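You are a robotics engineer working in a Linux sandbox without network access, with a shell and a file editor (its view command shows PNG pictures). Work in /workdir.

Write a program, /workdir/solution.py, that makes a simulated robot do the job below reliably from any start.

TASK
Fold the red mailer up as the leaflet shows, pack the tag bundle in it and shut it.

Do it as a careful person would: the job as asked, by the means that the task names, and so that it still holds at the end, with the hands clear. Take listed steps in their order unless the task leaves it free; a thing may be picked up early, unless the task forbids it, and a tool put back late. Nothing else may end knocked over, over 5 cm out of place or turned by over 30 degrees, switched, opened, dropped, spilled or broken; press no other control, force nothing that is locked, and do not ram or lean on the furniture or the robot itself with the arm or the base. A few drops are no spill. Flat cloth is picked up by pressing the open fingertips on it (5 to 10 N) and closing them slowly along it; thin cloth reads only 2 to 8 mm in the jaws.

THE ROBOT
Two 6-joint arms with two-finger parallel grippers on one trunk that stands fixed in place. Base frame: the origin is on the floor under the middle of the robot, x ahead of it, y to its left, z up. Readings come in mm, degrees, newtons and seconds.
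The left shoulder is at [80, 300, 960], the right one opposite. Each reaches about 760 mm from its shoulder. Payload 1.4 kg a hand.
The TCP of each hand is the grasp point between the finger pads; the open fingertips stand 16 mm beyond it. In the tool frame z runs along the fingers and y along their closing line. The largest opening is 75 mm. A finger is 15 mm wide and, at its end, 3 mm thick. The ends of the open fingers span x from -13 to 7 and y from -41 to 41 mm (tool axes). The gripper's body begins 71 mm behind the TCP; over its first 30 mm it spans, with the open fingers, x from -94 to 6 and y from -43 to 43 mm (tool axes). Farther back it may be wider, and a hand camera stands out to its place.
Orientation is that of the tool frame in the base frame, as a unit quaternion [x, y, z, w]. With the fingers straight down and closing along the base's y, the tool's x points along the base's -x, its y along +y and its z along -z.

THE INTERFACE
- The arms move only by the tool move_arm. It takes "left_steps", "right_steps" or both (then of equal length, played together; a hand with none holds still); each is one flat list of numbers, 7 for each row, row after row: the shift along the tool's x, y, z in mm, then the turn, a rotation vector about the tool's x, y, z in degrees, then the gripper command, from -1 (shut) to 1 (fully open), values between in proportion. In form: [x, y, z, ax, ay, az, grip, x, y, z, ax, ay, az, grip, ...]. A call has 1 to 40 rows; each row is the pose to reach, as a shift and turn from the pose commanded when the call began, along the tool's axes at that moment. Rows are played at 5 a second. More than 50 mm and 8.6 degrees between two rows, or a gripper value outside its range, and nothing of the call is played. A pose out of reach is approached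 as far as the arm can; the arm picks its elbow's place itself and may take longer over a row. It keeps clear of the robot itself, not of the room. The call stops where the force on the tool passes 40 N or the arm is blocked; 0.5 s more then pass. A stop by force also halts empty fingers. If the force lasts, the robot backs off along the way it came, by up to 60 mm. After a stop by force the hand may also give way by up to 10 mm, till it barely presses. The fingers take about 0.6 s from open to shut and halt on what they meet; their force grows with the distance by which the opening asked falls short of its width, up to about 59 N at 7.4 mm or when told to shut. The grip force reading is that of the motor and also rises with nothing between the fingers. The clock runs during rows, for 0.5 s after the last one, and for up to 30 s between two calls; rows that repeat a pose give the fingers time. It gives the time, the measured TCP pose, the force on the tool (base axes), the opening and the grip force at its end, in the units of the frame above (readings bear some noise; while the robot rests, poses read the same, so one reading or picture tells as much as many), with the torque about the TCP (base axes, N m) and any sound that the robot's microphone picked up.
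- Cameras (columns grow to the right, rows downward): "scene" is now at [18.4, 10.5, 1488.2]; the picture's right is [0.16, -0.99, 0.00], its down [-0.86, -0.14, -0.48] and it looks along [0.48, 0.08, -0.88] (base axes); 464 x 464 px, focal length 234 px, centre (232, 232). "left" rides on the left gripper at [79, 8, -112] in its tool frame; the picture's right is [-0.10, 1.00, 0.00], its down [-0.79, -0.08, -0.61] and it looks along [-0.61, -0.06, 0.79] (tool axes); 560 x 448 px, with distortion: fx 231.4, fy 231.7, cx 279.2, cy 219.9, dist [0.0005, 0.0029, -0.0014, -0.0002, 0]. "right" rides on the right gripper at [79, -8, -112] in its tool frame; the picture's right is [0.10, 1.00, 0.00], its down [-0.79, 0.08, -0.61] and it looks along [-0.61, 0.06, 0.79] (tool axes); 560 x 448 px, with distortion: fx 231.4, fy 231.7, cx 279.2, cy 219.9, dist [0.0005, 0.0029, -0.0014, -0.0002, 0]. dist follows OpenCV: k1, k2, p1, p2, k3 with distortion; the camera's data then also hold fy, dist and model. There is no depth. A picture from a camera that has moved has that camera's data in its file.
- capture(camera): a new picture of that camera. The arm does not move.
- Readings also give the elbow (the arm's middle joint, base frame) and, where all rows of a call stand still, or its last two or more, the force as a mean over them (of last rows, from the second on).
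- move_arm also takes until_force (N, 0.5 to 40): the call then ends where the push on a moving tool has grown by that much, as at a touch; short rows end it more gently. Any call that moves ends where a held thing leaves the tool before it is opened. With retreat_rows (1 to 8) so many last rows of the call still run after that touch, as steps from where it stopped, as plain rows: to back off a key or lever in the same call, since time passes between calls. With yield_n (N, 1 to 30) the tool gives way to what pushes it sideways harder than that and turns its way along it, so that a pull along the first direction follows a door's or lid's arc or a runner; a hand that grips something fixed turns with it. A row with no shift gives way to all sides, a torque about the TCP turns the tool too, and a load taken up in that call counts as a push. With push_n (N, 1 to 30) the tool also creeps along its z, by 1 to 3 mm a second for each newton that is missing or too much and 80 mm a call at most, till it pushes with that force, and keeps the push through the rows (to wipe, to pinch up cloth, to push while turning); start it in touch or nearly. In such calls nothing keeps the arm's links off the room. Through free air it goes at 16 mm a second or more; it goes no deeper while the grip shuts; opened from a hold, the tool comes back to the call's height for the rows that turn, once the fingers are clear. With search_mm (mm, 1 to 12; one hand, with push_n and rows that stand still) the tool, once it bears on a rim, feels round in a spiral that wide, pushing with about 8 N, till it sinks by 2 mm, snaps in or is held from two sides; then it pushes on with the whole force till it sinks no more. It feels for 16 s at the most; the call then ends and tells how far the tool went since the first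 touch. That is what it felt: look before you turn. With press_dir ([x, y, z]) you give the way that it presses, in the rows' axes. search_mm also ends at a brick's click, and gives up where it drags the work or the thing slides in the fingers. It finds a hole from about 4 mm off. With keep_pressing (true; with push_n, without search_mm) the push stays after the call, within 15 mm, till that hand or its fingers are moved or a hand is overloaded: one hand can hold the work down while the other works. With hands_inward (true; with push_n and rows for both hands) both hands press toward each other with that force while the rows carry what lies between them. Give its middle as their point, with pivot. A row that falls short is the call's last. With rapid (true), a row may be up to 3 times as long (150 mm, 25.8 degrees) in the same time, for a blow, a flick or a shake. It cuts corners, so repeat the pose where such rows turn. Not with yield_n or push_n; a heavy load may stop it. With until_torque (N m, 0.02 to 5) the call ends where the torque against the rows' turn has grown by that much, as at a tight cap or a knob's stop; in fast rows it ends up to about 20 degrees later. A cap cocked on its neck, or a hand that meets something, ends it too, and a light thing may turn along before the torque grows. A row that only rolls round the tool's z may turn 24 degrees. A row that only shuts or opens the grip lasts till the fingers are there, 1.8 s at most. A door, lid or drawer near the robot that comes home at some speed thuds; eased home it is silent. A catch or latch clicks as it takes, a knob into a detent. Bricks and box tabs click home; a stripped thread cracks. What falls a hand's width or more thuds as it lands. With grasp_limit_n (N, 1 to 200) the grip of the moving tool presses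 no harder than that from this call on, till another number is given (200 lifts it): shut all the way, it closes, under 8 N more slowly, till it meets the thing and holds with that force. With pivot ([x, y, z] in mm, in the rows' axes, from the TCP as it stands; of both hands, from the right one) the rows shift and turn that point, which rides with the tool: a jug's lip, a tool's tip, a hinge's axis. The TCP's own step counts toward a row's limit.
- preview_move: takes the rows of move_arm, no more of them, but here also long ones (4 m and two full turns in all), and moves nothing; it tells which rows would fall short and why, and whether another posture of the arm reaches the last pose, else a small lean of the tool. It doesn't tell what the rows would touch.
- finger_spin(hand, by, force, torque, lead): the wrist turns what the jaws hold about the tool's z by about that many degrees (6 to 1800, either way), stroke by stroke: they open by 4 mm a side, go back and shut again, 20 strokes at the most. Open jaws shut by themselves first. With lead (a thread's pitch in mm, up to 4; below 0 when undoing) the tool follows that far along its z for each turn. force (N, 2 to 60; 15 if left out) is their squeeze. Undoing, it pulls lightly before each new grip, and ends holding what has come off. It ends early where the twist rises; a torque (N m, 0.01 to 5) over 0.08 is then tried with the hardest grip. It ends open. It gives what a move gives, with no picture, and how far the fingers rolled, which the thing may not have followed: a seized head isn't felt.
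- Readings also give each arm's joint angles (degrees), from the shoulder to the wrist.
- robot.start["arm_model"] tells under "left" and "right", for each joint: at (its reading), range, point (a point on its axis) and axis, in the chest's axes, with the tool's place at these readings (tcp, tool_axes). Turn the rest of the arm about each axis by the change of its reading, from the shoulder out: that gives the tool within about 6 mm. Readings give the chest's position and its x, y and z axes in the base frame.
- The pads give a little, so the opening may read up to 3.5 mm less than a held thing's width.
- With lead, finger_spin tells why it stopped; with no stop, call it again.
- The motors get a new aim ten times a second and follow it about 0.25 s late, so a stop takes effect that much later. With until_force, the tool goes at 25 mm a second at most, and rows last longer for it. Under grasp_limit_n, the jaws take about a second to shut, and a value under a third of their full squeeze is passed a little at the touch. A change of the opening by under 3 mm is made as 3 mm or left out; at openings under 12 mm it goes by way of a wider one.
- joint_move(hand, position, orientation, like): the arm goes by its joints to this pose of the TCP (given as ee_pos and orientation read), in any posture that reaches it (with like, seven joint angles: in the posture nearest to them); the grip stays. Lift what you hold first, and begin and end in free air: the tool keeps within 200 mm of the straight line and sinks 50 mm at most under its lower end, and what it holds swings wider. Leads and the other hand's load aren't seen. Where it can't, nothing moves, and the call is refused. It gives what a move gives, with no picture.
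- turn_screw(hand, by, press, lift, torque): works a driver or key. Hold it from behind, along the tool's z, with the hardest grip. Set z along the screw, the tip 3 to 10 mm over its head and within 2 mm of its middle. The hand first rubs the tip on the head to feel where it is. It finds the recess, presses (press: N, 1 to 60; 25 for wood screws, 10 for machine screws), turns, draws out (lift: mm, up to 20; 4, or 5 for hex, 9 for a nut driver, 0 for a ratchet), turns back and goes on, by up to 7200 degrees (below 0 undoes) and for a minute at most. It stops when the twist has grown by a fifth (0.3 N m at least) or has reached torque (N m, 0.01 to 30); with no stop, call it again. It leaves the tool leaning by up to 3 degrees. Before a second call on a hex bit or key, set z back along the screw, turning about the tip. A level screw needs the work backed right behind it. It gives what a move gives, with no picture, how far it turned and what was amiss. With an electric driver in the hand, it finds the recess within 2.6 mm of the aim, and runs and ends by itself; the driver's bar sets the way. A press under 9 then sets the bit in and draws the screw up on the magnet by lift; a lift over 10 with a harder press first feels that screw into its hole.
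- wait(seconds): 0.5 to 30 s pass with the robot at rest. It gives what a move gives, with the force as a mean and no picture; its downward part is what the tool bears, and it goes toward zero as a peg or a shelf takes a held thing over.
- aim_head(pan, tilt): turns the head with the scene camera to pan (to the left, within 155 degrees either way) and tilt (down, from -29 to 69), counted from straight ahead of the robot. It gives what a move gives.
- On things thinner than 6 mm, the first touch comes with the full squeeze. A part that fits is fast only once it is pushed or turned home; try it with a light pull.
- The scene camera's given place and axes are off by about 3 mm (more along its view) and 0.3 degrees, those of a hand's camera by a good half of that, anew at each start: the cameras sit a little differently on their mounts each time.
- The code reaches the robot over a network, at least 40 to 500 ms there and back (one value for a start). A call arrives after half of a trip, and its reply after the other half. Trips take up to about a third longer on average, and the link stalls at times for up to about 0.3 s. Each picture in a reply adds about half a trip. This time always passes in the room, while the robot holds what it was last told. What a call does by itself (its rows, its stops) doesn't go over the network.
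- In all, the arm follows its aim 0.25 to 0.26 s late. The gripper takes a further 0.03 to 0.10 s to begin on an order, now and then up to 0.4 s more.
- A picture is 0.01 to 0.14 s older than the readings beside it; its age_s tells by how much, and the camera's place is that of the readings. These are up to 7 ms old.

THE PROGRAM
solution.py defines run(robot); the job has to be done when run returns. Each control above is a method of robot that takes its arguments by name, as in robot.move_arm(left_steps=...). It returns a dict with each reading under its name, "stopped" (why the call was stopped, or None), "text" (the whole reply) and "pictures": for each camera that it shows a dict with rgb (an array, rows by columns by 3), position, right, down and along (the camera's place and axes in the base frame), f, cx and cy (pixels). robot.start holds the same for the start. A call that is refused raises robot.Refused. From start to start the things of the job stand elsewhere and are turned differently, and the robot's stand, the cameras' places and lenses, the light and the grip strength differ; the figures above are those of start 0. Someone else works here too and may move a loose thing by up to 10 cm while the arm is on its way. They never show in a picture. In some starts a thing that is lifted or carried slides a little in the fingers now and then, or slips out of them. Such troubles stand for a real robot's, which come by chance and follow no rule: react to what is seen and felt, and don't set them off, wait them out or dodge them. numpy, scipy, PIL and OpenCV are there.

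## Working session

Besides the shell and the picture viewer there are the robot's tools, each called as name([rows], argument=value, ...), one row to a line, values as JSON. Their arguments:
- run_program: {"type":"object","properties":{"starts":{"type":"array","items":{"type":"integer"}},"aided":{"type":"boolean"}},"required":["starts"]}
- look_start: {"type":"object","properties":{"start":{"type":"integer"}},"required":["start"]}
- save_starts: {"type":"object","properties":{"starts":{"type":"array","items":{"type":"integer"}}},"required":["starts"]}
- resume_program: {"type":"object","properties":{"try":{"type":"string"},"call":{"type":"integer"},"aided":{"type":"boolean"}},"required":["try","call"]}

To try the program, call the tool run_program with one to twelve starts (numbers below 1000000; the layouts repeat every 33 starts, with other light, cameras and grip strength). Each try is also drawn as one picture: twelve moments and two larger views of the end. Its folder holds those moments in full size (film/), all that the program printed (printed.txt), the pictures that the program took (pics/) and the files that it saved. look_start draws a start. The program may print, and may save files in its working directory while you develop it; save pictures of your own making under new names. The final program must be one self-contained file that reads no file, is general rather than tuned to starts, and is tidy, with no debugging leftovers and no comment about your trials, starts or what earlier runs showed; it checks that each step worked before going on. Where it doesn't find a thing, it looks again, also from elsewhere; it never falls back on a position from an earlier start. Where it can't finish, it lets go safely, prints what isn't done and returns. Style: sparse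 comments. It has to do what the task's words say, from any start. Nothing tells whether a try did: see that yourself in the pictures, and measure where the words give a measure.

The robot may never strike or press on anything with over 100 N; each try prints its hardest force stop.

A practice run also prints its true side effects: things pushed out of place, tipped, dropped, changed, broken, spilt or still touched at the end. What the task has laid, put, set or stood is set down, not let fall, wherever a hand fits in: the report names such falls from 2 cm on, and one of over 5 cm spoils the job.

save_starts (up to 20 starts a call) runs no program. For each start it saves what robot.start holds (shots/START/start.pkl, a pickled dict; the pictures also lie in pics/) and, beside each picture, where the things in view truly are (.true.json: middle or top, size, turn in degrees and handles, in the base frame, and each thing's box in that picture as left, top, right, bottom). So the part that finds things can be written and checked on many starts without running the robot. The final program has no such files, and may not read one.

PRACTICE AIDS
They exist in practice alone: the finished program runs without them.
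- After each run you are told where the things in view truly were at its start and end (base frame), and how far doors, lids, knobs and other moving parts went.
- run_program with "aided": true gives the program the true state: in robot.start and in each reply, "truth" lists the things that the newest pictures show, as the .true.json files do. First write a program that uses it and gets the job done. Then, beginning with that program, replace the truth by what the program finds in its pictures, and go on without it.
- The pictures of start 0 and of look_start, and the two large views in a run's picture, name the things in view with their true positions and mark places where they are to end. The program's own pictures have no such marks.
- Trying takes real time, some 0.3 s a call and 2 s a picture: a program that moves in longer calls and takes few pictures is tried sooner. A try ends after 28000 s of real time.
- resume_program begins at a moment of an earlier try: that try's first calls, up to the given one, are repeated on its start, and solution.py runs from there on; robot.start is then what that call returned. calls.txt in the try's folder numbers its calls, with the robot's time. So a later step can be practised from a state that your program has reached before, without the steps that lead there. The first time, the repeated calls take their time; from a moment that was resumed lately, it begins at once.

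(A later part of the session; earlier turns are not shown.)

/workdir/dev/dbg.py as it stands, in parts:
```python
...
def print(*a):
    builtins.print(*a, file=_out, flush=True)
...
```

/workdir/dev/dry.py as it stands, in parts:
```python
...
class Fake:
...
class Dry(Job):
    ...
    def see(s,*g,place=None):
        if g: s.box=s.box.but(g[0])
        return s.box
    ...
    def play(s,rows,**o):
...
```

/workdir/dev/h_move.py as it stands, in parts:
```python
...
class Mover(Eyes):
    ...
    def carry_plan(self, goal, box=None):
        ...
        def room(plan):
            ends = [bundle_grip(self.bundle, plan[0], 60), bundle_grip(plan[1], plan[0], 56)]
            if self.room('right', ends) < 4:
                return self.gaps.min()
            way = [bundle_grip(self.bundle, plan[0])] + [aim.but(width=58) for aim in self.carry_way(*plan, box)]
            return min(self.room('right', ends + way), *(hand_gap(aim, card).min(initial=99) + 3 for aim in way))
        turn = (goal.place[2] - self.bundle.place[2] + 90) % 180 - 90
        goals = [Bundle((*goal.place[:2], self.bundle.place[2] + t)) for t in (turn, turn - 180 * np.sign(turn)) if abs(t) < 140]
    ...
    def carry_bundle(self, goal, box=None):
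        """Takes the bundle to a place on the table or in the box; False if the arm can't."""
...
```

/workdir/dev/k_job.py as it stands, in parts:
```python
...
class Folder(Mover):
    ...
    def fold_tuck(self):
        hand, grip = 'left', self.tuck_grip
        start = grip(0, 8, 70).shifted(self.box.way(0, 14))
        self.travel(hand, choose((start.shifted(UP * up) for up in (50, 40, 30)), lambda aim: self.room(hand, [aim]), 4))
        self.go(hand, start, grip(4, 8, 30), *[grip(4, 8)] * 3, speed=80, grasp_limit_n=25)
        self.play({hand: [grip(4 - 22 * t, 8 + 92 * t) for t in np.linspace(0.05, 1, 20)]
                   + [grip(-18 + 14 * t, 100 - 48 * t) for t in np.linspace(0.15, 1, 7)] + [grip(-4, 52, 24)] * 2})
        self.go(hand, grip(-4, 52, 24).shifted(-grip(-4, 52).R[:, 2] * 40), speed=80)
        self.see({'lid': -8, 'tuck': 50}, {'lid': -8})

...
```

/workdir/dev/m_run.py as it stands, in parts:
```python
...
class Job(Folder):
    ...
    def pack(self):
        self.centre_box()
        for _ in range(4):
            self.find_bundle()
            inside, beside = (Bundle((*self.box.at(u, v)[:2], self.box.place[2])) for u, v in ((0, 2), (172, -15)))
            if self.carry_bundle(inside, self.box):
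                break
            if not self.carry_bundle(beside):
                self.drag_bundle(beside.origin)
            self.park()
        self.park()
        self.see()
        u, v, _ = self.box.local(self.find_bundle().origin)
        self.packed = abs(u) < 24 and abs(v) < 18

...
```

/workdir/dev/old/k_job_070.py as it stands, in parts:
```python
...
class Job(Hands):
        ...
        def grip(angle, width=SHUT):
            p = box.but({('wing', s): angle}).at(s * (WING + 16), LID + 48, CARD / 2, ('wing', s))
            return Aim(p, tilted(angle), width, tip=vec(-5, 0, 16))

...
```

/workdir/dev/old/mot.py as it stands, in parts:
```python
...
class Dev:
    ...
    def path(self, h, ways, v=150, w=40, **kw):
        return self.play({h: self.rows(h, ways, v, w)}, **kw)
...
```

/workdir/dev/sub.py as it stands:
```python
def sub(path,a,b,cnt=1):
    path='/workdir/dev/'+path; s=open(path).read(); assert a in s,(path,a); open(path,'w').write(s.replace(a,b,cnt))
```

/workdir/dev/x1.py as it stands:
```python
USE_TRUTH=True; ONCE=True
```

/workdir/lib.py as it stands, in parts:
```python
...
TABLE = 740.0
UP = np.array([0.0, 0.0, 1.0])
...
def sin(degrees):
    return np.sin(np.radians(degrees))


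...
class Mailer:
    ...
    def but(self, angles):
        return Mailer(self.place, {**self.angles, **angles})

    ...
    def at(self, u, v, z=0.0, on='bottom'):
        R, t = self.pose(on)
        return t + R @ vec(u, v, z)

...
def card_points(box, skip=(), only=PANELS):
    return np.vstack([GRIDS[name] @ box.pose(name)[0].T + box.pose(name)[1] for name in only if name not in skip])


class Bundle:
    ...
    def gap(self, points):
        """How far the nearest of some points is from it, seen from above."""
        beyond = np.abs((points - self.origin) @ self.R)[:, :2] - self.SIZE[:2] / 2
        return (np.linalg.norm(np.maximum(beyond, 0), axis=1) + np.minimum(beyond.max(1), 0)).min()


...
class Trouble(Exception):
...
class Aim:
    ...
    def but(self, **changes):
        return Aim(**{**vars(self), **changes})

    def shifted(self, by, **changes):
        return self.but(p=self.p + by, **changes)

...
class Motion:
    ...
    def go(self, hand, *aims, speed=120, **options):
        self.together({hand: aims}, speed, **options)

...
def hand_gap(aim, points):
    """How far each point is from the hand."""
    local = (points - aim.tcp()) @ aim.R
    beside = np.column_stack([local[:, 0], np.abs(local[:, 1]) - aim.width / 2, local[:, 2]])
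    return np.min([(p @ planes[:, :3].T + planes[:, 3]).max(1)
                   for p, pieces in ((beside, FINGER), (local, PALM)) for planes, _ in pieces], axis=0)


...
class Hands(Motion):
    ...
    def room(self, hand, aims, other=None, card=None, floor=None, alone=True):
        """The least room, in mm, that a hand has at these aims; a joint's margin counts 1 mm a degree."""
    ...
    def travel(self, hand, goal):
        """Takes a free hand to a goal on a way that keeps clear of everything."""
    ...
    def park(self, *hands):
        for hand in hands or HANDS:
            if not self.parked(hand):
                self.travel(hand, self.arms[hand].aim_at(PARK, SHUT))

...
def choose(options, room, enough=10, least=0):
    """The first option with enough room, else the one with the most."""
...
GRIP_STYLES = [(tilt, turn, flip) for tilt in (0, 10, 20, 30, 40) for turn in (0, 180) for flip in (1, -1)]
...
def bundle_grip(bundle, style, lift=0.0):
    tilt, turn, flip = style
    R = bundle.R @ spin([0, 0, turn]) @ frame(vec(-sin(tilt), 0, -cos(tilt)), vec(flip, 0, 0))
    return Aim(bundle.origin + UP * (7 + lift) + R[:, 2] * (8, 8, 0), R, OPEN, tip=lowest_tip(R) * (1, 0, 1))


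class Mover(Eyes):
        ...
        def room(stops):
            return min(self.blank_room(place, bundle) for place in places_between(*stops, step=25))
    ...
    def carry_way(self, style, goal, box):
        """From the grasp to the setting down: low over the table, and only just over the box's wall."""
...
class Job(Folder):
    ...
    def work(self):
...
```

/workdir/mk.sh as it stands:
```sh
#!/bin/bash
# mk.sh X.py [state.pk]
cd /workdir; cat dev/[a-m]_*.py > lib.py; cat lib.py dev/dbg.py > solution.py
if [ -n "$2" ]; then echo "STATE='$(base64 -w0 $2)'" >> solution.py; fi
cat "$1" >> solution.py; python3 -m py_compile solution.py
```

```bash
cd /workdir; cat dev/b_model.py dev/g_eyes.py; cat dev/dry.py dry.sh
```

```text
# ---------------------------------------------------------------- the mailer
# Its frame: origin on the table under the middle of the bottom, u along the box, v toward the lid, z up.

CARD = 1.6
SIDE, TOP, INNER, END = 80.8, 127.8, 132.55, 178.0
WALL, RIM, LID, TUCK, TIP = 46.0, 92.7, 93.1, 182.7, 223.9
EAR, WING = 78.4, 72.4


def both_sides(half):
    return half + [(-u, v) for u, v in half[::-1] if u]


def build_panels():
    """name: (parent, point on the crease, its direction, outline when flat)."""
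    notch = [(0, -82), (5.5, -83.4), (9.3, -87), (10.8, -RIM)]
    ear = [(EAR, 47.8), (116, 47.8), (120.1, 52), (120.1, 75.3), (95.2, 90.2), (EAR, 91.2)]
    wing = [(WING, 95), (81.4, 96.7), (92.4, 104.8), (102.8, 118.1), (111.2, 132.9), (111.2, 164.2), (WING, 177.8)]
    tuck = [(68.3, TUCK), (68.3, 203.4), (66, 213), (57.6, 221.2), (48.5, TIP)]
    panels = {
        'bottom': (None, None, None, both_sides([(SIDE, -WALL), (SIDE, WALL)])),
        'front': ('bottom', (0, -WALL), (-1, 0), both_sides(notch + [(EAR, -RIM), (EAR, -WALL)])),
        'back': ('bottom', (0, WALL), (1, 0), both_sides([(EAR, WALL), (EAR, LID)])),
        'lid': ('back', (0, LID), (1, 0), both_sides([(WING, LID), (WING, TUCK)])),
        'tuck': ('lid', (0, TUCK), (1, 0), both_sides(tuck)),
    }
    for s in (-1, 1):
        for name, parent, u, outline in (
                ('outer', 'bottom', SIDE, [(SIDE, -46.4), (TOP, -46.4), (TOP, 46.4), (SIDE, 46.4)]),
                ('top', ('outer', s), TOP, [(TOP, -43.8), (INNER, -43.5), (INNER, 43.5), (TOP, 43.8)]),
                ('inner', ('top', s), INNER, [(INNER, -43.5), (END, -40.7), (END, 40.7), (INNER, 43.5)]),
                ('front ear', 'front', EAR, [(u, -v) for u, v in ear[::-1]]),
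                ('back ear', 'back', EAR, ear),
                ('wing', 'lid', WING, wing)):
            panels[name, s] = (parent, (s * u, 0), (0, -s), [(s * u, v) for u, v in outline[::s]])
    return panels


PANELS = build_panels()
CREASES = [name for name in PANELS if name != 'bottom']


class Mailer:
    """Where the mailer stands and how far each crease is folded."""

    def __init__(self, place, angles=None):
        self.place = np.array(place, float)  # x, y, turn of u
        self.angles = {**dict.fromkeys(CREASES, 0.0), **(angles or {})}
        self.R = spin([0, 0, self.place[2]])
        self.origin = vec(self.place[0], self.place[1], TABLE)
        self.poses = {'bottom': (self.R, self.origin)}

    def but(self, angles):
        return Mailer(self.place, {**self.angles, **angles})

    def at_place(self, place):
        return Mailer(place, self.angles)

    def pose(self, name):
        if name not in self.poses:
            parent, at, axis, _ = PANELS[name]
            R, t = self.pose(parent)
            Q, at = spin(vec(*axis, 0) * self.angles[name]), vec(*at, CARD / 2)
            self.poses[name] = R @ Q, t + R @ (at - Q @ at)
        return self.poses[name]

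    def at(self, u, v, z=0.0, on='bottom'):
        R, t = self.pose(on)
        return t + R @ vec(u, v, z)

    def way(self, u, v, z=0.0, on='bottom'):
        return self.pose(on)[0] @ vec(u, v, z)

    def local(self, p, on='bottom'):
        R, t = self.pose(on)
        return (p - t) @ R

    def corners(self, name):
        R, t = self.pose(name)
        return OUTLINES[name] @ R.T + t


OUTLINES = {name: np.array([(u, v, CARD / 2) for u, v in panel[3]]) for name, panel in PANELS.items()}


def panel_grid(outline, step=11):
    low, high = outline.min(0), outline.max(0)
    inner = [(u, v, CARD / 2) for u in np.arange(low[0] + 2, high[0], step) for v in np.arange(low[1] + 2, high[1], step)
             if cv2.pointPolygonTest(outline[:, :2].astype(np.float32), (u, v), False) > 0]
    rim = [a + (b - a) * t for a, b in zip(outline, np.roll(outline, -1, axis=0))
           for t in np.linspace(0, 1, int(np.linalg.norm(b - a) / step) + 1, endpoint=False)]
    return np.array(inner + rim)


GRIDS = {name: panel_grid(outline) for name, outline in OUTLINES.items()}


def card_points(box, skip=(), only=PANELS):
    return np.vstack([GRIDS[name] @ box.pose(name)[0].T + box.pose(name)[1] for name in only if name not in skip])


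class Bundle:
    SIZE = vec(105, 55, 22)

    def __init__(self, place, match=1.0):
        self.place, self.match = np.array(place, float), match  # x, y, turn of its long side
        self.R, self.origin = spin([0, 0, self.place[2]]), vec(*self.place[:2], TABLE)

    def points(self):
        grid = np.mgrid[-0.5:0.5:9j, -0.5:0.5:5j, 0:1:3j].reshape(3, -1).T
        return grid * self.SIZE @ self.R.T + self.origin

    def gap(self, points):
        """How far the nearest of some points is from it, seen from above."""
        beyond = np.abs((points - self.origin) @ self.R)[:, :2] - self.SIZE[:2] / 2
        return (np.linalg.norm(np.maximum(beyond, 0), axis=1) + np.minimum(beyond.max(1), 0)).min()


class Table:
    def __init__(self, front, right, left, leaflet):
        self.front, self.right, self.left, self.leaflet = front, right, left, leaflet

    def margin(self, p):
        return min(p[0] - self.front, p[1] - self.right, self.left - p[1])

    def leaflet_gap(self, points):
        height = points[:, 2] - TABLE
        return np.max([self.leaflet[0] + 0.35 * height - points[:, 0], self.leaflet[1] - points[:, 1], height - 320], axis=0).min()


# ---------------------------------------------------------------- looking

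HEAD_AIMS = (10, 60), (-15, 55), (30, 50)
FLAT = doubts()


def camera_pose(hand, cal, mount):
    q, offset, axes = mount
    p, R = true_pose(hand, cal, q)
    return p + R @ (offset + cal[11:14]), R @ spin(cal[14:17]) @ axes


def apart(a, b):
    """How far a thing has moved between two places, its turn counted too."""
    return np.linalg.norm(a.place[:2] - b.place[:2]) + 1.5 * abs(wrap(a.place[2] - b.place[2]))


class Eyes(Hands):
    def __init__(self, robot):
        super().__init__(robot)
        self.scene_error = np.zeros(6)
        self.loose = set()  # the creases that may have moved
        self.sights = []  # for each place of the flat blank: that place and the cameras' poses as it showed them

    def look(self, camera):
        view = View(self.robot.capture(camera=camera)['pictures'][camera])
        view.camera = camera
        if camera in HANDS:
            arm = self.arms[camera]
            p, R = fk(camera, arm.q)[:2]
            view.mount = arm.bent(), R.T @ (view.position - p), R.T @ view.axes
            view.position, view.axes = camera_pose(camera, arm.cal, view.mount)
            view.doubt = np.multiply(view.doubt, 1 + np.linalg.norm(arm.aim.push) / 3)
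        else:
            view.mount = view.position, view.axes
            view = view.nudged(self.scene_error)
        for hand, arm in self.arms.items():
            links, own = arm_pieces(hand, arm.q, arm.actual())
            view.hidden |= cv2.dilate(view.paint(own if hand == camera else links + own), np.ones((5, 5), np.uint8))
        return view

    def see(self, *guesses, place=(8, 8, 5)):
        """Looks where the mailer stands and how it is folded, starting from each guess at its creases."""
        views = [self.look(camera) for camera in ('scene', *HANDS) if camera == 'scene' or not self.parked(camera)]
        doubt = doubts(place, self.loose)
        fit = max((Fit(views, self.box.but(guess), doubt) for guess in guesses or [{}]), key=Fit.cover)
        if fit.share < 0.55:
            found = search_mailer(views[0], fit.mailer)
            fit = max([fit] + [Fit(views, self.box.but(guess).at_place(found.place), doubt) for guess in guesses or [{}]], key=Fit.cover)
        self.saw(views, guesses, doubt, fit)  #D
        if fit.share < 0.3 or fit.matched < 25:
            raise Trouble("the mailer doesn't show as expected")
        self.box = fit.guess.but({name: fit.mailer.angles[name] for name in self.loose}).at_place(fit.mailer.place)
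        self.override()  #D
        return self.box

    def confirm(self):
        planned = self.box
        if apart(self.see(), planned) > 14:
            raise Trouble('the mailer has been moved')

    def find_bundle(self):
        """Finds the bundle from the head, turning it and clearing the view where need be."""
        for attempt in range(3):
            bundle = search_bundle(self.look('scene'))
            if bundle is None and attempt:
                bundle = self.scan_for_bundle()
            if bundle is not None:
                self.bundle = bundle
                return bundle
            self.park('right', *['left'] * attempt)
        raise Trouble("the tag bundle doesn't show")

    def scan_for_bundle(self):
        for y in (-150, -50, -250):
            try:
                self.travel('right', Aim((380, y, TABLE + 200), frame(pointing(10, 25), (1, 0, 0)) @ spin([0, 0, 180]), OPEN))
            except Trouble:
                continue
            bundle = search_bundle(self.look('right'))
            if bundle is not None:
                return bundle

    def survey(self):
        """Finds the flat blank, the table and the bundle."""
        self.play({hand: self.swing(hand, arm.aim_at(PARK, SHUT)) for hand, arm in self.arms.items()})
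        for pan, tilt in HEAD_AIMS:
            self.take(self.robot.aim_head(pan=pan, tilt=tilt), {})
            view = self.look('scene')
            fit = Fit([view], search_mailer(view, Mailer((450, 100, 0))), FLAT)
            if fit.share > 0.6 and fit.matched > 100:
                return self.take_stock(view, fit.mailer)
        raise Trouble("the mailer doesn't show")

    def take_stock(self, view, blank):
        self.box, self.bundle = Mailer(blank.place), search_bundle(view)
        if self.bundle is not None:
            view.hidden |= cv2.dilate(view.paint([self.bundle.points()]), np.ones((5, 5), np.uint8))
        self.table = search_table(view, blank.at(0, 45))
        self.stocked(view)  #D

    def viewpoints(self, hand, count, seen):
        """Poses, as unlike each other as can be, from which a hand's camera has the blank in view."""
        arm, things, options = self.arms[hand], self.things(), []
        toward = unit((shoulder(hand) - self.box.origin) * (1, 1, 0))
        out = np.degrees(np.arctan2(-toward[1], -toward[0]))
        far = np.linalg.norm((shoulder(hand) - self.box.origin)[:2])
        target = self.box.at(0, 30) + toward * np.clip(far - 520, 0, 160)
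        for tilt, azimuth in [(5, 0)] + [(tilt, azimuth) for tilt in (25, 45) for azimuth in (0, -45, 45, -90, 90)]:
            for roll in range(-100, 101, 25):
                R = frame(pointing(out + azimuth, tilt), -pointing(out, 90)) @ spin([0, 0, roll])
                gaze = R @ unit((-0.4, 0, 0.9))
                aim = Aim(target + gaze * min(190 / gaze[2], -190) - R @ vec(79, 0, -128), R)
                aim = aim.shifted(UP * max(TABLE + 65 - aim.p[2], 0))
                q, margin = arm.joints(aim)
                if margin > 10 and gaze[2] < -0.6 and self.room(hand, [aim], card=things, floor=20) > 10 and self.gaps[4:].min() > 25:
                    options.append((q, aim))
        picked = []
        while len(picked) < min(count, len(options)):
            known = seen + [q for q, _ in picked] or [vec(0, 45, 100, 30, 90, 100)]
            picked.append(max(options, key=lambda o: min(np.linalg.norm((o[0] - q) * (2, 1, 1, 1, 1, 0.6)) for q in known)))
        return [aim for _, aim in sorted(picked, key=lambda o: o[0][5])]

    def sight(self, view):
        """The camera's pose as the flat blank shows it, with the weight of that, or None."""
        view.doubt = 25, 5
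        fit = Fit([view], self.box, FLAT / 1000, (40, 40, 30, 24, 16, 16, 10, 6, 4, 3, 2))
        self.sighted(view, fit)  #D
        if fit.share > 0.7 and fit.matched > 60:
            spread = fit.spread[-7:-1, -7:-1] + np.diag(np.repeat((0.4, 0.08), 3) ** 2)
            return view.camera, view.mount, fit.views[0].position, fit.views[0].axes, np.linalg.inv(np.linalg.cholesky(spread))

    def calibrate(self, count):
        """Learns the errors of both arms and all cameras from views of the flat blank."""
        for _ in range(3):
            self.park()
            blank = self.see()
            earlier, sights = copy.copy(self.sights), []
            self.sights.append((blank, sights))
            for hand in HANDS:
                seen = [s[1][0] for _, group in earlier for s in group if s[0] == hand]
                for aim in self.viewpoints(hand, count, seen):
                    self.travel(hand, aim)
                    sights += filter(None, [self.sight(self.look(hand))])
                self.park(hand)
            view = self.look('scene')
            if apart(Fit([view], blank, FLAT).mailer, blank) < 2.5:
                sights += filter(None, [self.sight(view)])
                return self.adjust()
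            self.sights = earlier
        raise Trouble("the mailer doesn't lie still")

    def adjust(self):
        size = len(CAL_MEAN)

        def parts(x):
            return dict(zip(HANDS, (x[:size], x[size:2 * size]))), x[2 * size:2 * size + 6], x[2 * size + 6:].reshape(-1, 3)

        def misfit(x):
            cal, scene, shifts = parts(x)
            rows = [(cal[hand] - CAL_MEAN) / CAL_SD for hand in HANDS] + [scene / np.repeat((3, 0.35), 3)]
            for (blank, sights), shift in zip(self.sights, shifts):
                turn = spin([0, 0, shift[2]])
                for camera, mount, position, axes, weight in sights:
                    p, R = camera_pose(camera, cal[camera], mount) if camera in HANDS else (mount[0] + scene[:3], spin(scene[3:]) @ mount[1])
                    p, R = blank.origin + turn.T @ (p - blank.origin - vec(*shift[:2], 0)), turn.T @ R
                    rows.append(weight @ np.r_[p - position, rotvec(R @ axes.T)])
            return np.concatenate(rows)
        first = np.r_[self.arms['left'].cal, self.arms['right'].cal, self.scene_error, np.zeros(3 * len(self.sights))]
        solved = least_squares(misfit, first, loss='soft_l1', f_scale=3, max_nfev=30)
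        self.adjusted(solved)  #D
        cal, self.scene_error, shifts = parts(solved.x)
        for hand, arm in self.arms.items():
            arm.cal = cal[hand]
            arm.aim = arm.aim_at(arm.sent, arm.aim.width)
        self.take_stock(self.look('scene'), Mailer(self.box.place + shifts[-1]))
import sys,pickle,time,traceback,builtins; sys.path.insert(0,'/workdir')
import lib
from lib import *
np.set_printoptions(precision=0, suppress=True, linewidth=200)
T=pickle.load(open('/workdir/dev/tables.pk','rb')); L=pickle.load(open('/workdir/dev/layouts.pk','rb'))
GN='margin links h1 h2 bodyH bodyL floor card leaflet'.split()
class Fake:
    Refused=KeyError
    def __init__(s,i):
        s.start=pickle.load(open(f'/workdir/shots/{i}/start.pkl','rb')); s.r={k:v for k,v in s.start.items() if k!='pictures'}; s.r['text']='heard: click'; s.n=0; s.rows=0
    def move_arm(s,**kw):
        s.n+=1
        for h in HANDS:
            if h+'_steps' in kw:
                rows=np.array(kw[h+'_steps']).reshape(-1,7); s.rows+=len(rows); prev=np.zeros(7)
                for r in rows:
                    if np.linalg.norm(r[:3]-prev[:3])>50 or np.linalg.norm(rotvec(spin(prev[3:6]).T@spin(r[3:6])))>8.6: raise KeyError(f'row too long {r-prev}')
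                    prev=r
                R=Rotation.from_quat(s.r[h+'_orientation']).as_matrix(); s.r[h+'_ee_pos']=np.array(s.r[h+'_ee_pos'])+R@r[:3]; s.r[h+'_orientation']=Rotation.from_matrix(R@spin(r[3:6])).as_quat(); s.r[h+'_gripper_width']=(r[6]+1)*37.5
        return s.r
    def wait(s,**kw): return s.r
    def joint_move(s,**kw): return s.r
class Dry(Job):
    def __getattr__(s,n):
        if n in('peek','bundled','override'): return lambda *a:None
        raise AttributeError(n)
    def troubled(s): raise
    def skipped(s,k,name): s.name=name; return k>s.stop
    def see(s,*g,place=None):
        if g: s.box=s.box.but(g[0])
        return s.box
    def look(s,c): return None
    def find_bundle(s): return s.bundle
    def check_hold(s): pass
    def survey(s):
        s.play({h:s.swing(h,a.aim_at(PARK,SHUT)) for h,a in s.arms.items()})
        t=T[s.i]; s.box=Mailer(L[s.i]['m']); s.bundle=Bundle(L[s.i]['b']); r={6:-170,16:-170,26:-270}.get(s.i,round((t[1]+20)/50)*50-20); s.table=Table(t[0],r,r+680,t[3])
    def calibrate(s,n):
        s.park()
        for h in HANDS:
            v=s.viewpoints(h,n,[]); s.log.append(f'v{len(v)}')
            for a in v: s.travel(h,a)
            s.park(h)
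    def drag(s,rows,f): s.log.append(f'drag{len(rows)}:{len(list(rows.values())[0])}'); super().drag(rows,f)
    def carry_bundle(s,goal,box=None):
        ok=super().carry_bundle(goal,box)
        if ok: s.log.append(f'carry{goal.place}')
        return ok
    def play(s,rows,**o):
        for i in range(max(map(len,rows.values()))):
            now={h:rows[h][min(i,len(rows[h])-1)] if h in rows else s.arms[h].aim for h in HANDS}
            if i%2==0 and s.table or s.table and i==max(map(len,rows.values()))-1:
                for h in rows:
                    s.room(h,[now[h]],now[OTHER[h]]); who=next(f.name for f in traceback.extract_stack()[::-1] if f.name not in('play','go','together','travel','park','let_go'))
                    for n,g in zip(GN,s.gaps):
                        if g<(4 if n in('margin','links','bodyH','bodyL') else 2): k=(s.name[:9],who,h[0],n); s.low[k]=min(s.low.get(k,99),g)
        super().play(rows,**o)
def one(i,stop=99):
    M=Dry(Fake(i)); M.i=i; M.log=[]; M.low={}; M.stop=stop; t=time.time()
    lib.search_bundle=lambda *a,**k:M.bundle; lib.print=lambda *a:M.log.append(' '.join(map(str,a))[:40])
    try: M.work()
    except Exception as e:
        M.log.append(f'FAIL {M.name} {e!r} '+'<'.join(f'{f.name}' for f in traceback.extract_tb(e.__traceback__)[::-1][:6])+str(M.gaps))
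    builtins.print(i,f'xe={T[i][0]:.0f}',' '.join(M.log),f'calls={M.robot.n} rows={M.robot.rows} cpu={time.time()-t:.0f}',''.join(f'\n      {" ".join(k)} {v:.0f}' for k,v in M.low.items()),flush=True)
if __name__=='__main__':
    stop=int(sys.argv[1])
    for i in map(int,sys.argv[2:]): one(i,stop)
export OMP_NUM_THREADS=1; cd /workdir
python3 dev/dry.py ${1:-99} $(seq 0 2 32) > v/d1.txt 2>&1 & python3 dev/dry.py ${1:-99} $(seq 1 2 32) > v/d2.txt 2>&1; wait
cat v/d1.txt v/d2.txt | sed 's/The mailer is packed and shut./OK/; s/v3 v3 //; s/v5 v5 //; s/calls=.*//; s/carry\[[^]]*-90.\] OK/OK/; s/drag/d/g; s/Trouble: [^F]*//' | cut -c1-220
```

```bash
cd /workdir; cat > /tmp/t1.py <<'E'
import sys; sys.path.insert(0,'/workdir/dev'); sys.path.insert(0,'/workdir')
from dry import *
M=Dry(Fake(11)); M.i=11; M.log=[]; M.low={}; M.stop=6
lib.search_bundle=lambda *a,**k:M.bundle; lib.print=lambda *a:0
M.work(); M.park()
print(M.box.place,M.bundle.place)
box=M.box
goal=Bundle((*box.at(0,2)[:2],box.place[2]))
card = card_points(box, ['bottom']); card = card[card[:, 2] > TABLE + 4]
turn = (goal.place[2] - M.bundle.place[2] + 90) % 180 - 90
goals = [Bundle((*goal.place[:2], M.bundle.place[2] + t)) for t in (turn, turn - 180 * np.sign(turn)) if abs(t) < 140]
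for style in GRIP_STYLES:
  for end in goals:
    way=[bundle_grip(M.bundle, style)] + [aim.but(width=58) for aim in M.carry_way(style,end, box)]
    r=M.room('right',way)
    print(style,end.place,round(r),M.gaps,np.array([hand_gap(a,card).min() for a in way]))
E
python3 /tmp/t1.py | cut -c1-200
```

```text
[410.  75. -90.] [ 531. -178.   91.]
(0, 0, 1) [412.  75.  90.] -15 [-15. 380. 216. 279. 178. 169.  87.  99.  90.] [44. 44. 44. 29. 18. 14. 11. 26. 44. 38. 16. 13.  9. -3.]
(0, 0, -1) [412.  75.  90.] -10 [-10. 312. 159. 265. 178. 141.  87.  99.  82.] [ 43.  43.  48.  33.  18.   3. -12.  -6.   8.  18.  16.  13.   9.  -3.]
(0, 180, 1) [412.  75.  90.] -10 [-10. 312. 159. 265. 178. 141.  87.  99.  82.] [ 43.  43.  48.  33.  18.   3. -12.  -6.   8.  18.  16.  13.   9.  -3.]
(0, 180, -1) [412.  75.  90.] -15 [-15. 380. 216. 279. 178. 169.  87.  99.  90.] [44. 44. 44. 29. 18. 14. 11. 26. 44. 38. 16. 13.  9. -3.]
(10, 0, 1) [412.  75.  90.] -18 [-18. 366. 196. 266. 178. 169.  86.  99.  84.] [38. 38. 38. 17.  1. -3.  6. 22. 36. 35. 15. 12.  9. -3.]
(10, 0, -1) [412.  75.  90.] -23 [-23. 308. 180. 257. 178. 129.  70.  99.  79.] [ 32.  32.  33.  20.   5.  -7. -16.  -7.   5.  15.  13.  10.   6.  -6.]
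(10, 180, 1) [412.  75.  90.] 4 [  4. 325. 159. 272. 178. 169.  86.  99.  83.] [53. 53. 51. 36. 23. 10. -3. -1. 10. 21. 17. 12.  8. -3.]
(10, 180, -1) [412.  75.  90.] -14 [-14. 389. 257. 290. 178. 170.  70.  99.  84.] [52. 52. 52. 41. 37. 33. 28. 29. 46. 34. 17. 10.  6. -6.]
(20, 0, 1) [412.  75.  90.] -21 [-21. 342. 201. 252. 178. 151.  82.  99.  81.] [ 35.  35.  35.  15.  -5. -15.   2.  20.  23.  26.  14.  11.   8.  -4.]
(20, 0, -1) [412.  75.  90.] -38 [-38. 300. 190. 247. 178. 115.  52.  99.  74.] [ 19.  19.  18.   7.  -4. -18. -15.  -7.   3.  12.  10.   7.   4.  -8.]
(20, 180, 1) [412.  75.  90.] 20 [ 20. 354. 158. 283. 178. 170.  82.  99.  83.] [58. 58. 57. 47. 35. 22. 15. 10. 13. 26. 16. 11.  8. -3.]
(20, 180, -1) [412.  75.  90.] -12 [-12. 404. 287. 306. 178. 170.  52.  99.  83.] [64. 64. 71. 66. 61. 56. 47. 40. 49. 34. 16.  7.  4. -8.]
(30, 0, 1) [412.  75.  90.] -26 [-26. 326. 206. 240. 178. 138.  61.  99.  79.] [ 36.  36.  35.  15.  -4. -17.  -1.  13.  12.  15.  13.  11.   8.  -5.]
(30, 0, -1) [412.  75.  90.] -52 [-52. 294. 188. 232. 178. 100.  32.  99.  68.] [ 21.  21.  21.   2. -18. -27. -18.  -8.  -4.   9.   8.   4.   2. -12.]
(30, 180, 1) [412.  75.  90.] 30 [ 30. 386. 205. 296. 178. 170.  61.  99.  83.] [69. 69. 68. 57. 49. 42. 34. 27. 17. 30. 16. 10.  8. -4.]
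(30, 180, -1) [412.  75.  90.] -12 [-12. 418. 306. 323. 178. 170.  32.  99.  83.] [ 90.  90. 100.  93.  85.  77.  67.  56.  53.  33.  16.   4.   2. -11.]
(40, 0, 1) [412.  75.  90.] -39 [-39. 312. 221. 232. 178. 123.  36.  99.  77.] [ 37.  37.  36.  16.  -3. -18.  -5.   2.   8.  13.  12.   9.   6.  -5.]
(40, 0, -1) [412.  75.  90.] -66 [-66. 294. 216. 219. 178.  85.  11.  99.  63.] [ 21.  21.  20.   1. -19. -30. -17. -12. -10.   5.   4.   1.  -3. -12.]
(40, 180, 1) [412.  75.  90.] 32 [ 32. 418. 275. 309. 178. 170.  36.  99.  83.] [84. 84. 93. 83. 74. 64. 55. 45. 32. 32. 16.  9.  6. -5.]
(40, 180, -1) [412.  75.  90.] -13 [-13. 436. 313. 330. 178. 165.  11.  99.  83.] [117. 117. 114. 102.  93.  83.  71.  60.  50.  32.  16.   2.  -2. -11.]
```

```bash
cd /workdir; cat > /tmp/e.py <<'E'
import sys; sys.path.insert(0,'dev')
from sub import sub
sub('h_move.py','''            return min(self.room('right', ends + way), *(hand_gap(aim, card).min(initial=99) + 3 for aim in way))
''','''            *over, last = (hand_gap(aim, card).min(initial=99) for aim in way)
            return min(self.room('right', ends + way), min(over) + 3, last + 13)
''')
sub('m_run.py','''            if not self.carry_bundle(beside):
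''','''            if self.bundle.gap(beside.origin[None]) < -20 and abs(sin(self.bundle.place[2] - beside.place[2])) < 0.2:
                raise Trouble("the right arm doesn't reach into the box")
            if not self.carry_bundle(beside):
''')
E
python3 /tmp/e.py; ./mk.sh dev/x1.py runs/074_start11/state7.pk; bash dry.sh 2>&1 | head -120
```

```text
0 xe=222 carry[ 532. -105.   90.] d2:25 d2:5 OK 
2 xe=318 d1:13 d2:16 d2:5 OK 
      front wal front_wall r links 4
4 xe=220 carry[ 555. -205.   90.] d2:21 d2:5 OK 
6 xe=270 carry[ 555. -128.    0.] d2:23 d2:8 OK 
      front wal front_wall r links 1
8 xe=319 d2:36 d2:5 OK 
      front wal front_wall r links 4
10 xe=318 d2:31 d2:5 OK 
      front wal front_wall r links 4
12 xe=270 carry[ 555. -155.   90.] d2:29 d2:4 OK 
      front wal front_wall r links 1
14 xe=319 carry[ 554. -130.   90.] d2:33 d2:5 OK 
      front wal front_wall r links 4
16 xe=269 carry[ 579. -105.    0.] d2:13 OK 
      front wal front_wall r links 1
18 xe=369 d2:26 d2:5 d1:21 OK 
20 xe=417 carry[ 627. -155.   55.] d2:10 d2:3 d2:15 d2:5 carry[473.  75. -90.] FAIL shutting the lid Trouble('no room for the hands') choose<fold_tuck<lid<attempt<attempt<work[ -5. 127.  36.  45. 310. 270. 253.  99. 305.
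22 xe=372 d1:10 d2:31 d2:5 d1:18 OK 
      packing t pack r margin 4
24 xe=221 carry[ 481. -228.    0.] d2:23 d2:5 OK 
26 xe=322 d2:29 d2:5 OK 
      front wal front_wall r links 4
28 xe=320 d2:22 d2:19 d2:18 d2:4 OK 
      front wal front_wall r links 4
30 xe=419 d1:7 d2:25 d2:5 d1:15 carry[475.  75. -90.] FAIL shutting the lid Trouble('no room for the hands') choose<fold_tuck<lid<attempt<attempt<work[ -5. 128.  36.  45. 312. 270. 253.  99. 285.] 
32 xe=269 carry[ 554. -130.   90.] d2:10 OK 
      front wal front_wall r links 1
1 xe=371 carry[ 581. -128.    0.] d2:35 d2:5 OK 
3 xe=269 carry[ 554. -130.   90.] d2:24 d2:4 OK 
      front wal front_wall r links 1
5 xe=370 d1:13 d2:3 d1:18 d2:8 d2:4 d1:18 OK 
7 xe=317 d2:39 d2:5 OK 
      front wal front_wall r links 4
9 xe=268 carry[ 553. -180.   90.] d2:23 d2:9 d2:4 OK 
      front wal front_wall r links 1
11 xe=271 d2:30 d2:4 OK 
      front wal front_wall r links 1
13 xe=320 carry[ 580. -155.   55.] d2:32 d2:5 OK 
      front wal front_wall r links 4
15 xe=319 carry[ 554. -130.   90.] d2:16 d2:4 OK 
      front wal front_wall r links 4
17 xe=319 d2:13 d1:13 d2:6 d2:6 d2:21 d2:34 d2:4 carry[395. -72. -90.] OK 
      front wal front_wall r links 4
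19 xe=320 d1:14 d2:36 d2:5 d1:17 OK 
      front wal front_wall r links 4
21 xe=319 d2:7 d2:24 d2:22 d2:5 d1:19 OK 
      front wal front_wall r links 4
23 xe=370 d1:8 d2:32 d2:12 d2:5 d1:18 OK 
25 xe=267 d2:27 d2:5 OK 
      front wal front_wall r links 1
27 xe=219 carry[ 554. -130.   90.] d2:23 d2:5 OK 
29 xe=272 carry[ 532. -105.   90.] d2:20 d2:24 d2:9 d2:5 OK 
      front wal front_wall r links 1
31 xe=269 carry[ 579. -105.   25.] d2:23 d2:5 OK 
      front wal front_wall r links 1
```

resume_program(try="074_start11", call=252, aided=true)

```text
start 11: the program ran to its end; ended at 611 s after 88 calls; force stops 0; side effects: none; picture: runs/077_start11/film.png
truly, at the start (base frame, mm): red mailer middle [410.0, -9.0, 741.0], turned -77.0 degrees; tag bundle middle [531.0, -178.0, 751.0], turned 91.0 degrees; red mailer inside top [414.0, -8.0, 742.0], turned -77.0 degrees; red mailer left front ear middle [323.0, 72.0, 741.0], turned to -0.0 degrees (shut 90.0, open 0.0); red mailer left wall top middle [382.0, 118.0, 741.0], turned to -0.0 degrees (shut 90.0, open 0.0); red mailer left outer wall middle [388.0, 93.0, 741.0], turned to -0.0 degrees (shut 90.0, open 0.0); red mailer left inner wall middle [376.0, 143.0, 741.0], turned to 0.0 degrees (shut 90.0, open 0.0); red mailer front wall middle [343.0, -24.0, 741.0], turned to 0.0 degrees (shut 90.0, open 0.0); red mailer left back ear middle [455.0, 101.0, 741.0], turned to 0.0 degrees (shut 90.0, open 0.0); red mailer back wall middle [478.0, 6.0, 741.0], turned to -0.0 degrees (shut 90.0, open 0.0); red mailer left lid wing middle [527.0, 109.0, 741.0], turned to 0.0 degrees (shut 90.0, open 0.0); red mailer right front ear middle [365.0, -119.0, 741.0], turned to -0.0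 degrees (shut 90.0, open 0.0); red mailer lid middle [545.0, 21.0, 741.0], turned to -0.0 degrees (shut 90.0, open 0.0); red mailer right outer wall middle [433.0, -111.0, 741.0], turned to -0.0 degrees (shut 90.0, open 0.0); red mailer right back ear middle [498.0, -90.0, 741.0], turned to 0.0 degrees (shut 90.0, open 0.0); red mailer right wall top middle [439.0, -136.0, 741.0], turned to -0.0 degrees (shut 90.0, open 0.0)
truly, at the end (base frame, mm): red mailer inside top [406.0, 93.0, 742.0], turned -85.0 degrees; red mailer left wall top middle [395.0, 171.0, 788.0], turned to 95.4 degrees (shut 90.0, open 0.0); red mailer left front ear middle [369.0, 169.0, 763.0], turned to 89.4 degrees (shut 90.0, open 0.0); red mailer left outer wall middle [395.0, 173.0, 765.0], turned to 89.4 degrees (shut 90.0, open 0.0); red mailer left lid wing middle [395.0, 165.0, 769.0], turned to 88.7 degrees (shut 90.0, open 0.0); red mailer left inner wall middle [396.0, 168.0, 765.0], turned to 83.7 degrees (shut 90.0, open 0.0)
truly, parts that move: red mailer left front ear turns from 90 (shut) to 0 (open) degrees: -0 at the start, -0 to 90.1 on the way, 89.4 at the end; red mailer left wall top turns from 90 (shut) to 0 (open) degrees: -0 at the start, -0 to 95.6 on the way, 95.4 at the end; red mailer left outer wall turns from 90 (shut) to 0 (open) degrees: -0 at the start, -0 to 90.5 on the way, 89.4 at the end; red mailer left inner wall turns from 90 (shut) to 0 (open) degrees: 0 at the start, 0 to 91.7 on the way, 83.7 at the end; red mailer front wall turns from 90 (shut) to 0 (open) degrees: 0 at the start, 0 to 90.4 on the way, 89.3 at the end; red mailer left back ear turns from 90 (shut) to 0 (open) degrees: 0 at the start, 0 to 89.6 on the way, 89.4 at the end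; red mailer back wall turns from 90 (shut) to 0 (open) degrees: -0 at the start, -0 to 91.5 on the way, 91.2 at the end; red mailer left lid wing turns from 90 (shut) to 0 (open) degrees: 0 at the start, 0 to 172 on the way, 88.7 at the end
```

```bash
cd /workdir; ./o | cut -c1-170
```

```text
runs/077_start11
== 7 packing the tag bundle call 252 t=433 cpu=1
   253 bundle [ 525.  -156.    91.5] 0.86 [-1.2  0.4  0.3] ([529.0, -162.0, 751.0], 0)
   255 bundle [ 527. -156.   90.] 0.91 [ 0.8  0.4 -1.2] ([529.0, -162.0, 751.0], 0)
 262 pack s [410.  96. -91.] e[ 0.2 -1.1  0.3] 0.96/348 lid=-21? Lt=90/-15
   263 bundle [411.  82.  90.] 0.83 [-0.2  1.4  0.8] ([414.0, 75.0, 753.0], 0)
== 8 right wing call 263 t=458 cpu=2
 266 steady sl [411.  97. -91.] e[ 0.7 -0.2 -0.2] 0.93/404 lid=-17 Rw=1
 270 steady sl [411.  97. -91.] e[ 0.9  0.4 -0.3] 0.91/367 lid=-17 Rw=0?
276    wing r at[102.8  -8.4 104.1] err[ 0.4 -2.6 -1.8] push[-0.8  1.9 -1.1] F[ 2.7 -4.1  1.7] w16.6
        [413.  91. -91.] lid=-9 Rw=54
280    wing r at[53.7 38.8 99.2] err[ 3.7 -1.6 -0.7] push[-3.6  0.6 -2.1] F[-3.4  5.4 -0.8] w11.2
        [414.  92. -90.] Rw=164
 285 attempt s [411.  97. -90.] e[ 0.  -0.2 -0.6] 0.99/350 lid=-9? Li=90/84 Rw=83?
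== 9 left wing call 285 t=502 cpu=3
 288 steady sr [412.  97. -90.] e[ 0.8 -0.5 -0.1] 0.90/386 lid=-9 Li=90/84 Lw=-0? Rw=83
 292 steady sr [411.  97. -90.] e[ 0.1 -0.9 -0.3] 0.94/402 lid=-11 Li=90/84 Lw=-0? Rw=82
298    wing l at[-101.3   -4.1  105.2] err[ 1.1  1.8 -0.7] push[ -7.2 -13.3  13.9] F[-1.7 -4.2  1.4] w16.6
        [413.  92. -90.] lid=-9 Lw=54 Rw=82
302    wing l at[-51.   39.2  98. ] err[-0.9 -1.2 -1.9] push[-0.5 -0.3  1. ] F[ 1.1 -3.8 -0.3] w10.1
        [413.  92. -90.] Lw=172 Rw=87
 307 attempt s [411.  97. -90.] e[ 0.7 -0.2 -0.1] 0.99/338 lid=-8? Li=90/84 Lw=88 Rw=83?
== 10 shutting the lid call 307 t=548 cpu=4
 310 steady sr [411.  97. -90.] e[ 0.1 -0.2 -0.3] 0.97/407 lid=-8 tuck=1 Li=90/84 Lw=87 Rw=83
 314 steady sr [411.  97. -90.] e[-0.  -0.6 -0.3] 0.96/397 lid=-10 tuck=3 Li=90/84 Lw=88 Rw=82
 321 fold_tuck slr [411.  97. -90.] e[-0.2 -0.6 -0.3] 0.93/472 lid=-7 tuck=49 Li=90/84 Lw=85 Rw=82
325    lid l at[-12.6  -9.1 112.2] err[-0.6  1.4  2.1] push[ 0.4 -0.2 -3. ] F[-1.8 -2.6 -4.3] w32.4
        [413.  92. -90.] lid=23 tuck=111 Lw=87 Rw=106
329    lid l at[-10.7 -37.3  45.8] err[1.3 0.7 2.6] push[ 1.7  9.  -9.9] F[ 0.   0.1 -5.1] w31.7
330    lid r at[127.2   5.2  92.7] err[-1.  -1.3 -0.9] push[2.5 0.  0.9] F[1.2 0.5 1.4] w24.1
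        [414.  91. -88.] lid=72 tuck=115 Lw=88 Rw=88
334    lid l at[-10.5 -15.4  46.7] err[1.5 2.1 1.3] push[  0.5  -0.  -12.3] F[  2.3   2.4 -11.4] w56.2
335    lid r at[127.2   5.4  93. ] err[-1.  -1.  -0.6] push[2.1 0.3 0.7] F[ 0.9 -0.9  0.7] w24.1
        [402.  93. -85.] lid=91 tuck=88 Lw=89 Rw=89
 340 attempt s [400.  97. -85.] e[ 7.6 -0.4  4.3] 0.96/296 lid=91? tuck=88? Li=90/84 Lw=85 Rw=82?
   PLACE FIXED
The mailer is packed and shut.
== end call 340 t=611 cpu=6
```

View /workdir/runs/077_start11/film.png

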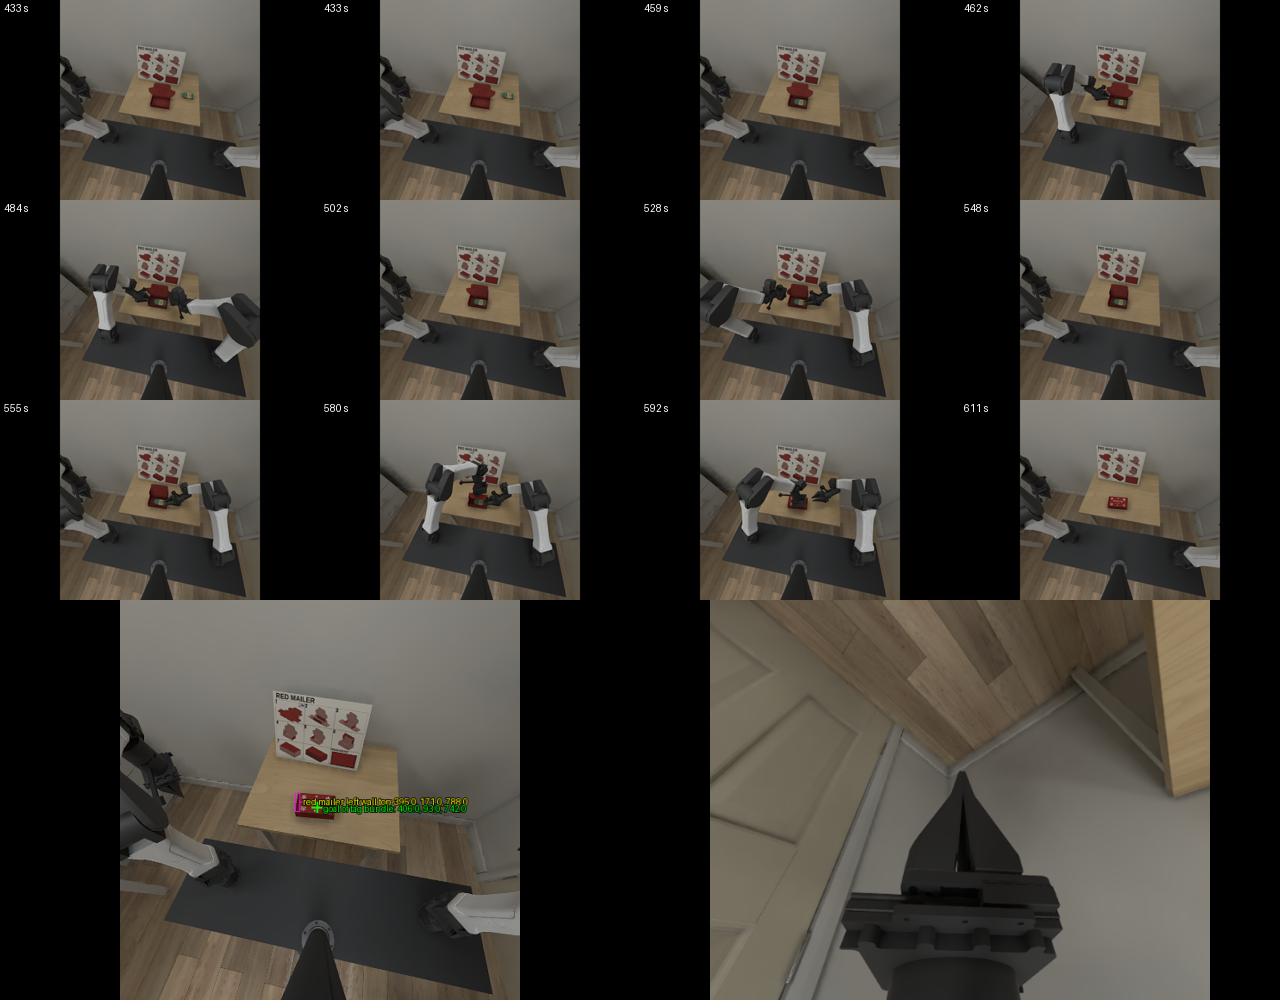

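```bash
cd /workdir
cat > /tmp/e.py <<'E'
import sys; sys.path.insert(0,'dev')
from sub import sub
sub('k_job.py','''        start = grip(0, 8, 70).shifted(self.box.way(0, 14))
        self.travel(hand, choose((start.shifted(UP * up) for up in (50, 40, 30)), lambda aim: self.room(hand, [aim]), 4))
        self.go(hand, start, grip(4, 8, 30), *[grip(4, 8)] * 3, speed=80, grasp_limit_n=25)
        self.play({hand: [grip(4 - 22 * t, 8 + 92 * t) for t in np.linspace(0.05, 1, 20)]
''','''        starts = {tilt: grip(0, tilt, 70).shifted(self.box.way(0, 11 + tilt / 3)) for tilt in range(8, 33, 6)}
        tilt = choose(starts, lambda tilt: self.room(hand, [starts[tilt].shifted(UP * 45)]), 4)
        self.travel(hand, starts[tilt].shifted(UP * 45))
        self.go(hand, starts[tilt], grip(4, tilt, 30), *[grip(4, tilt)] * 3, speed=80, grasp_limit_n=25)
        self.play({hand: [grip(4 - 22 * t, tilt + (100 - tilt) * t) for t in np.linspace(0.05, 1, 20)]
''')
E
python3 /tmp/e.py; echo "USE_TRUTH=False; ONCE=True" > dev/x1.py; ./mk.sh dev/x1.py; python3 dev/dry.py 99 20 30 | cut -c1-250; cat o
```

```text
20 xe=417 v3 v3 carry[ 627. -155.   55.] drag2:10 drag2:3 drag2:15 drag2:5 v5 v5 carry[473.  75. -90.] The mailer is packed and shut. calls=203 rows=2437 cpu=14 
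30 xe=419 v3 v3 drag1:7 drag2:25 drag2:5 v5 v5 drag1:15 carry[475.  75. -90.] The mailer is packed and shut. calls=196 rows=2372 cpu=13 
#!/bin/bash
cd /workdir; d=$(ls -dt runs/* | head -1); echo $d; cat $d/out.txt
```

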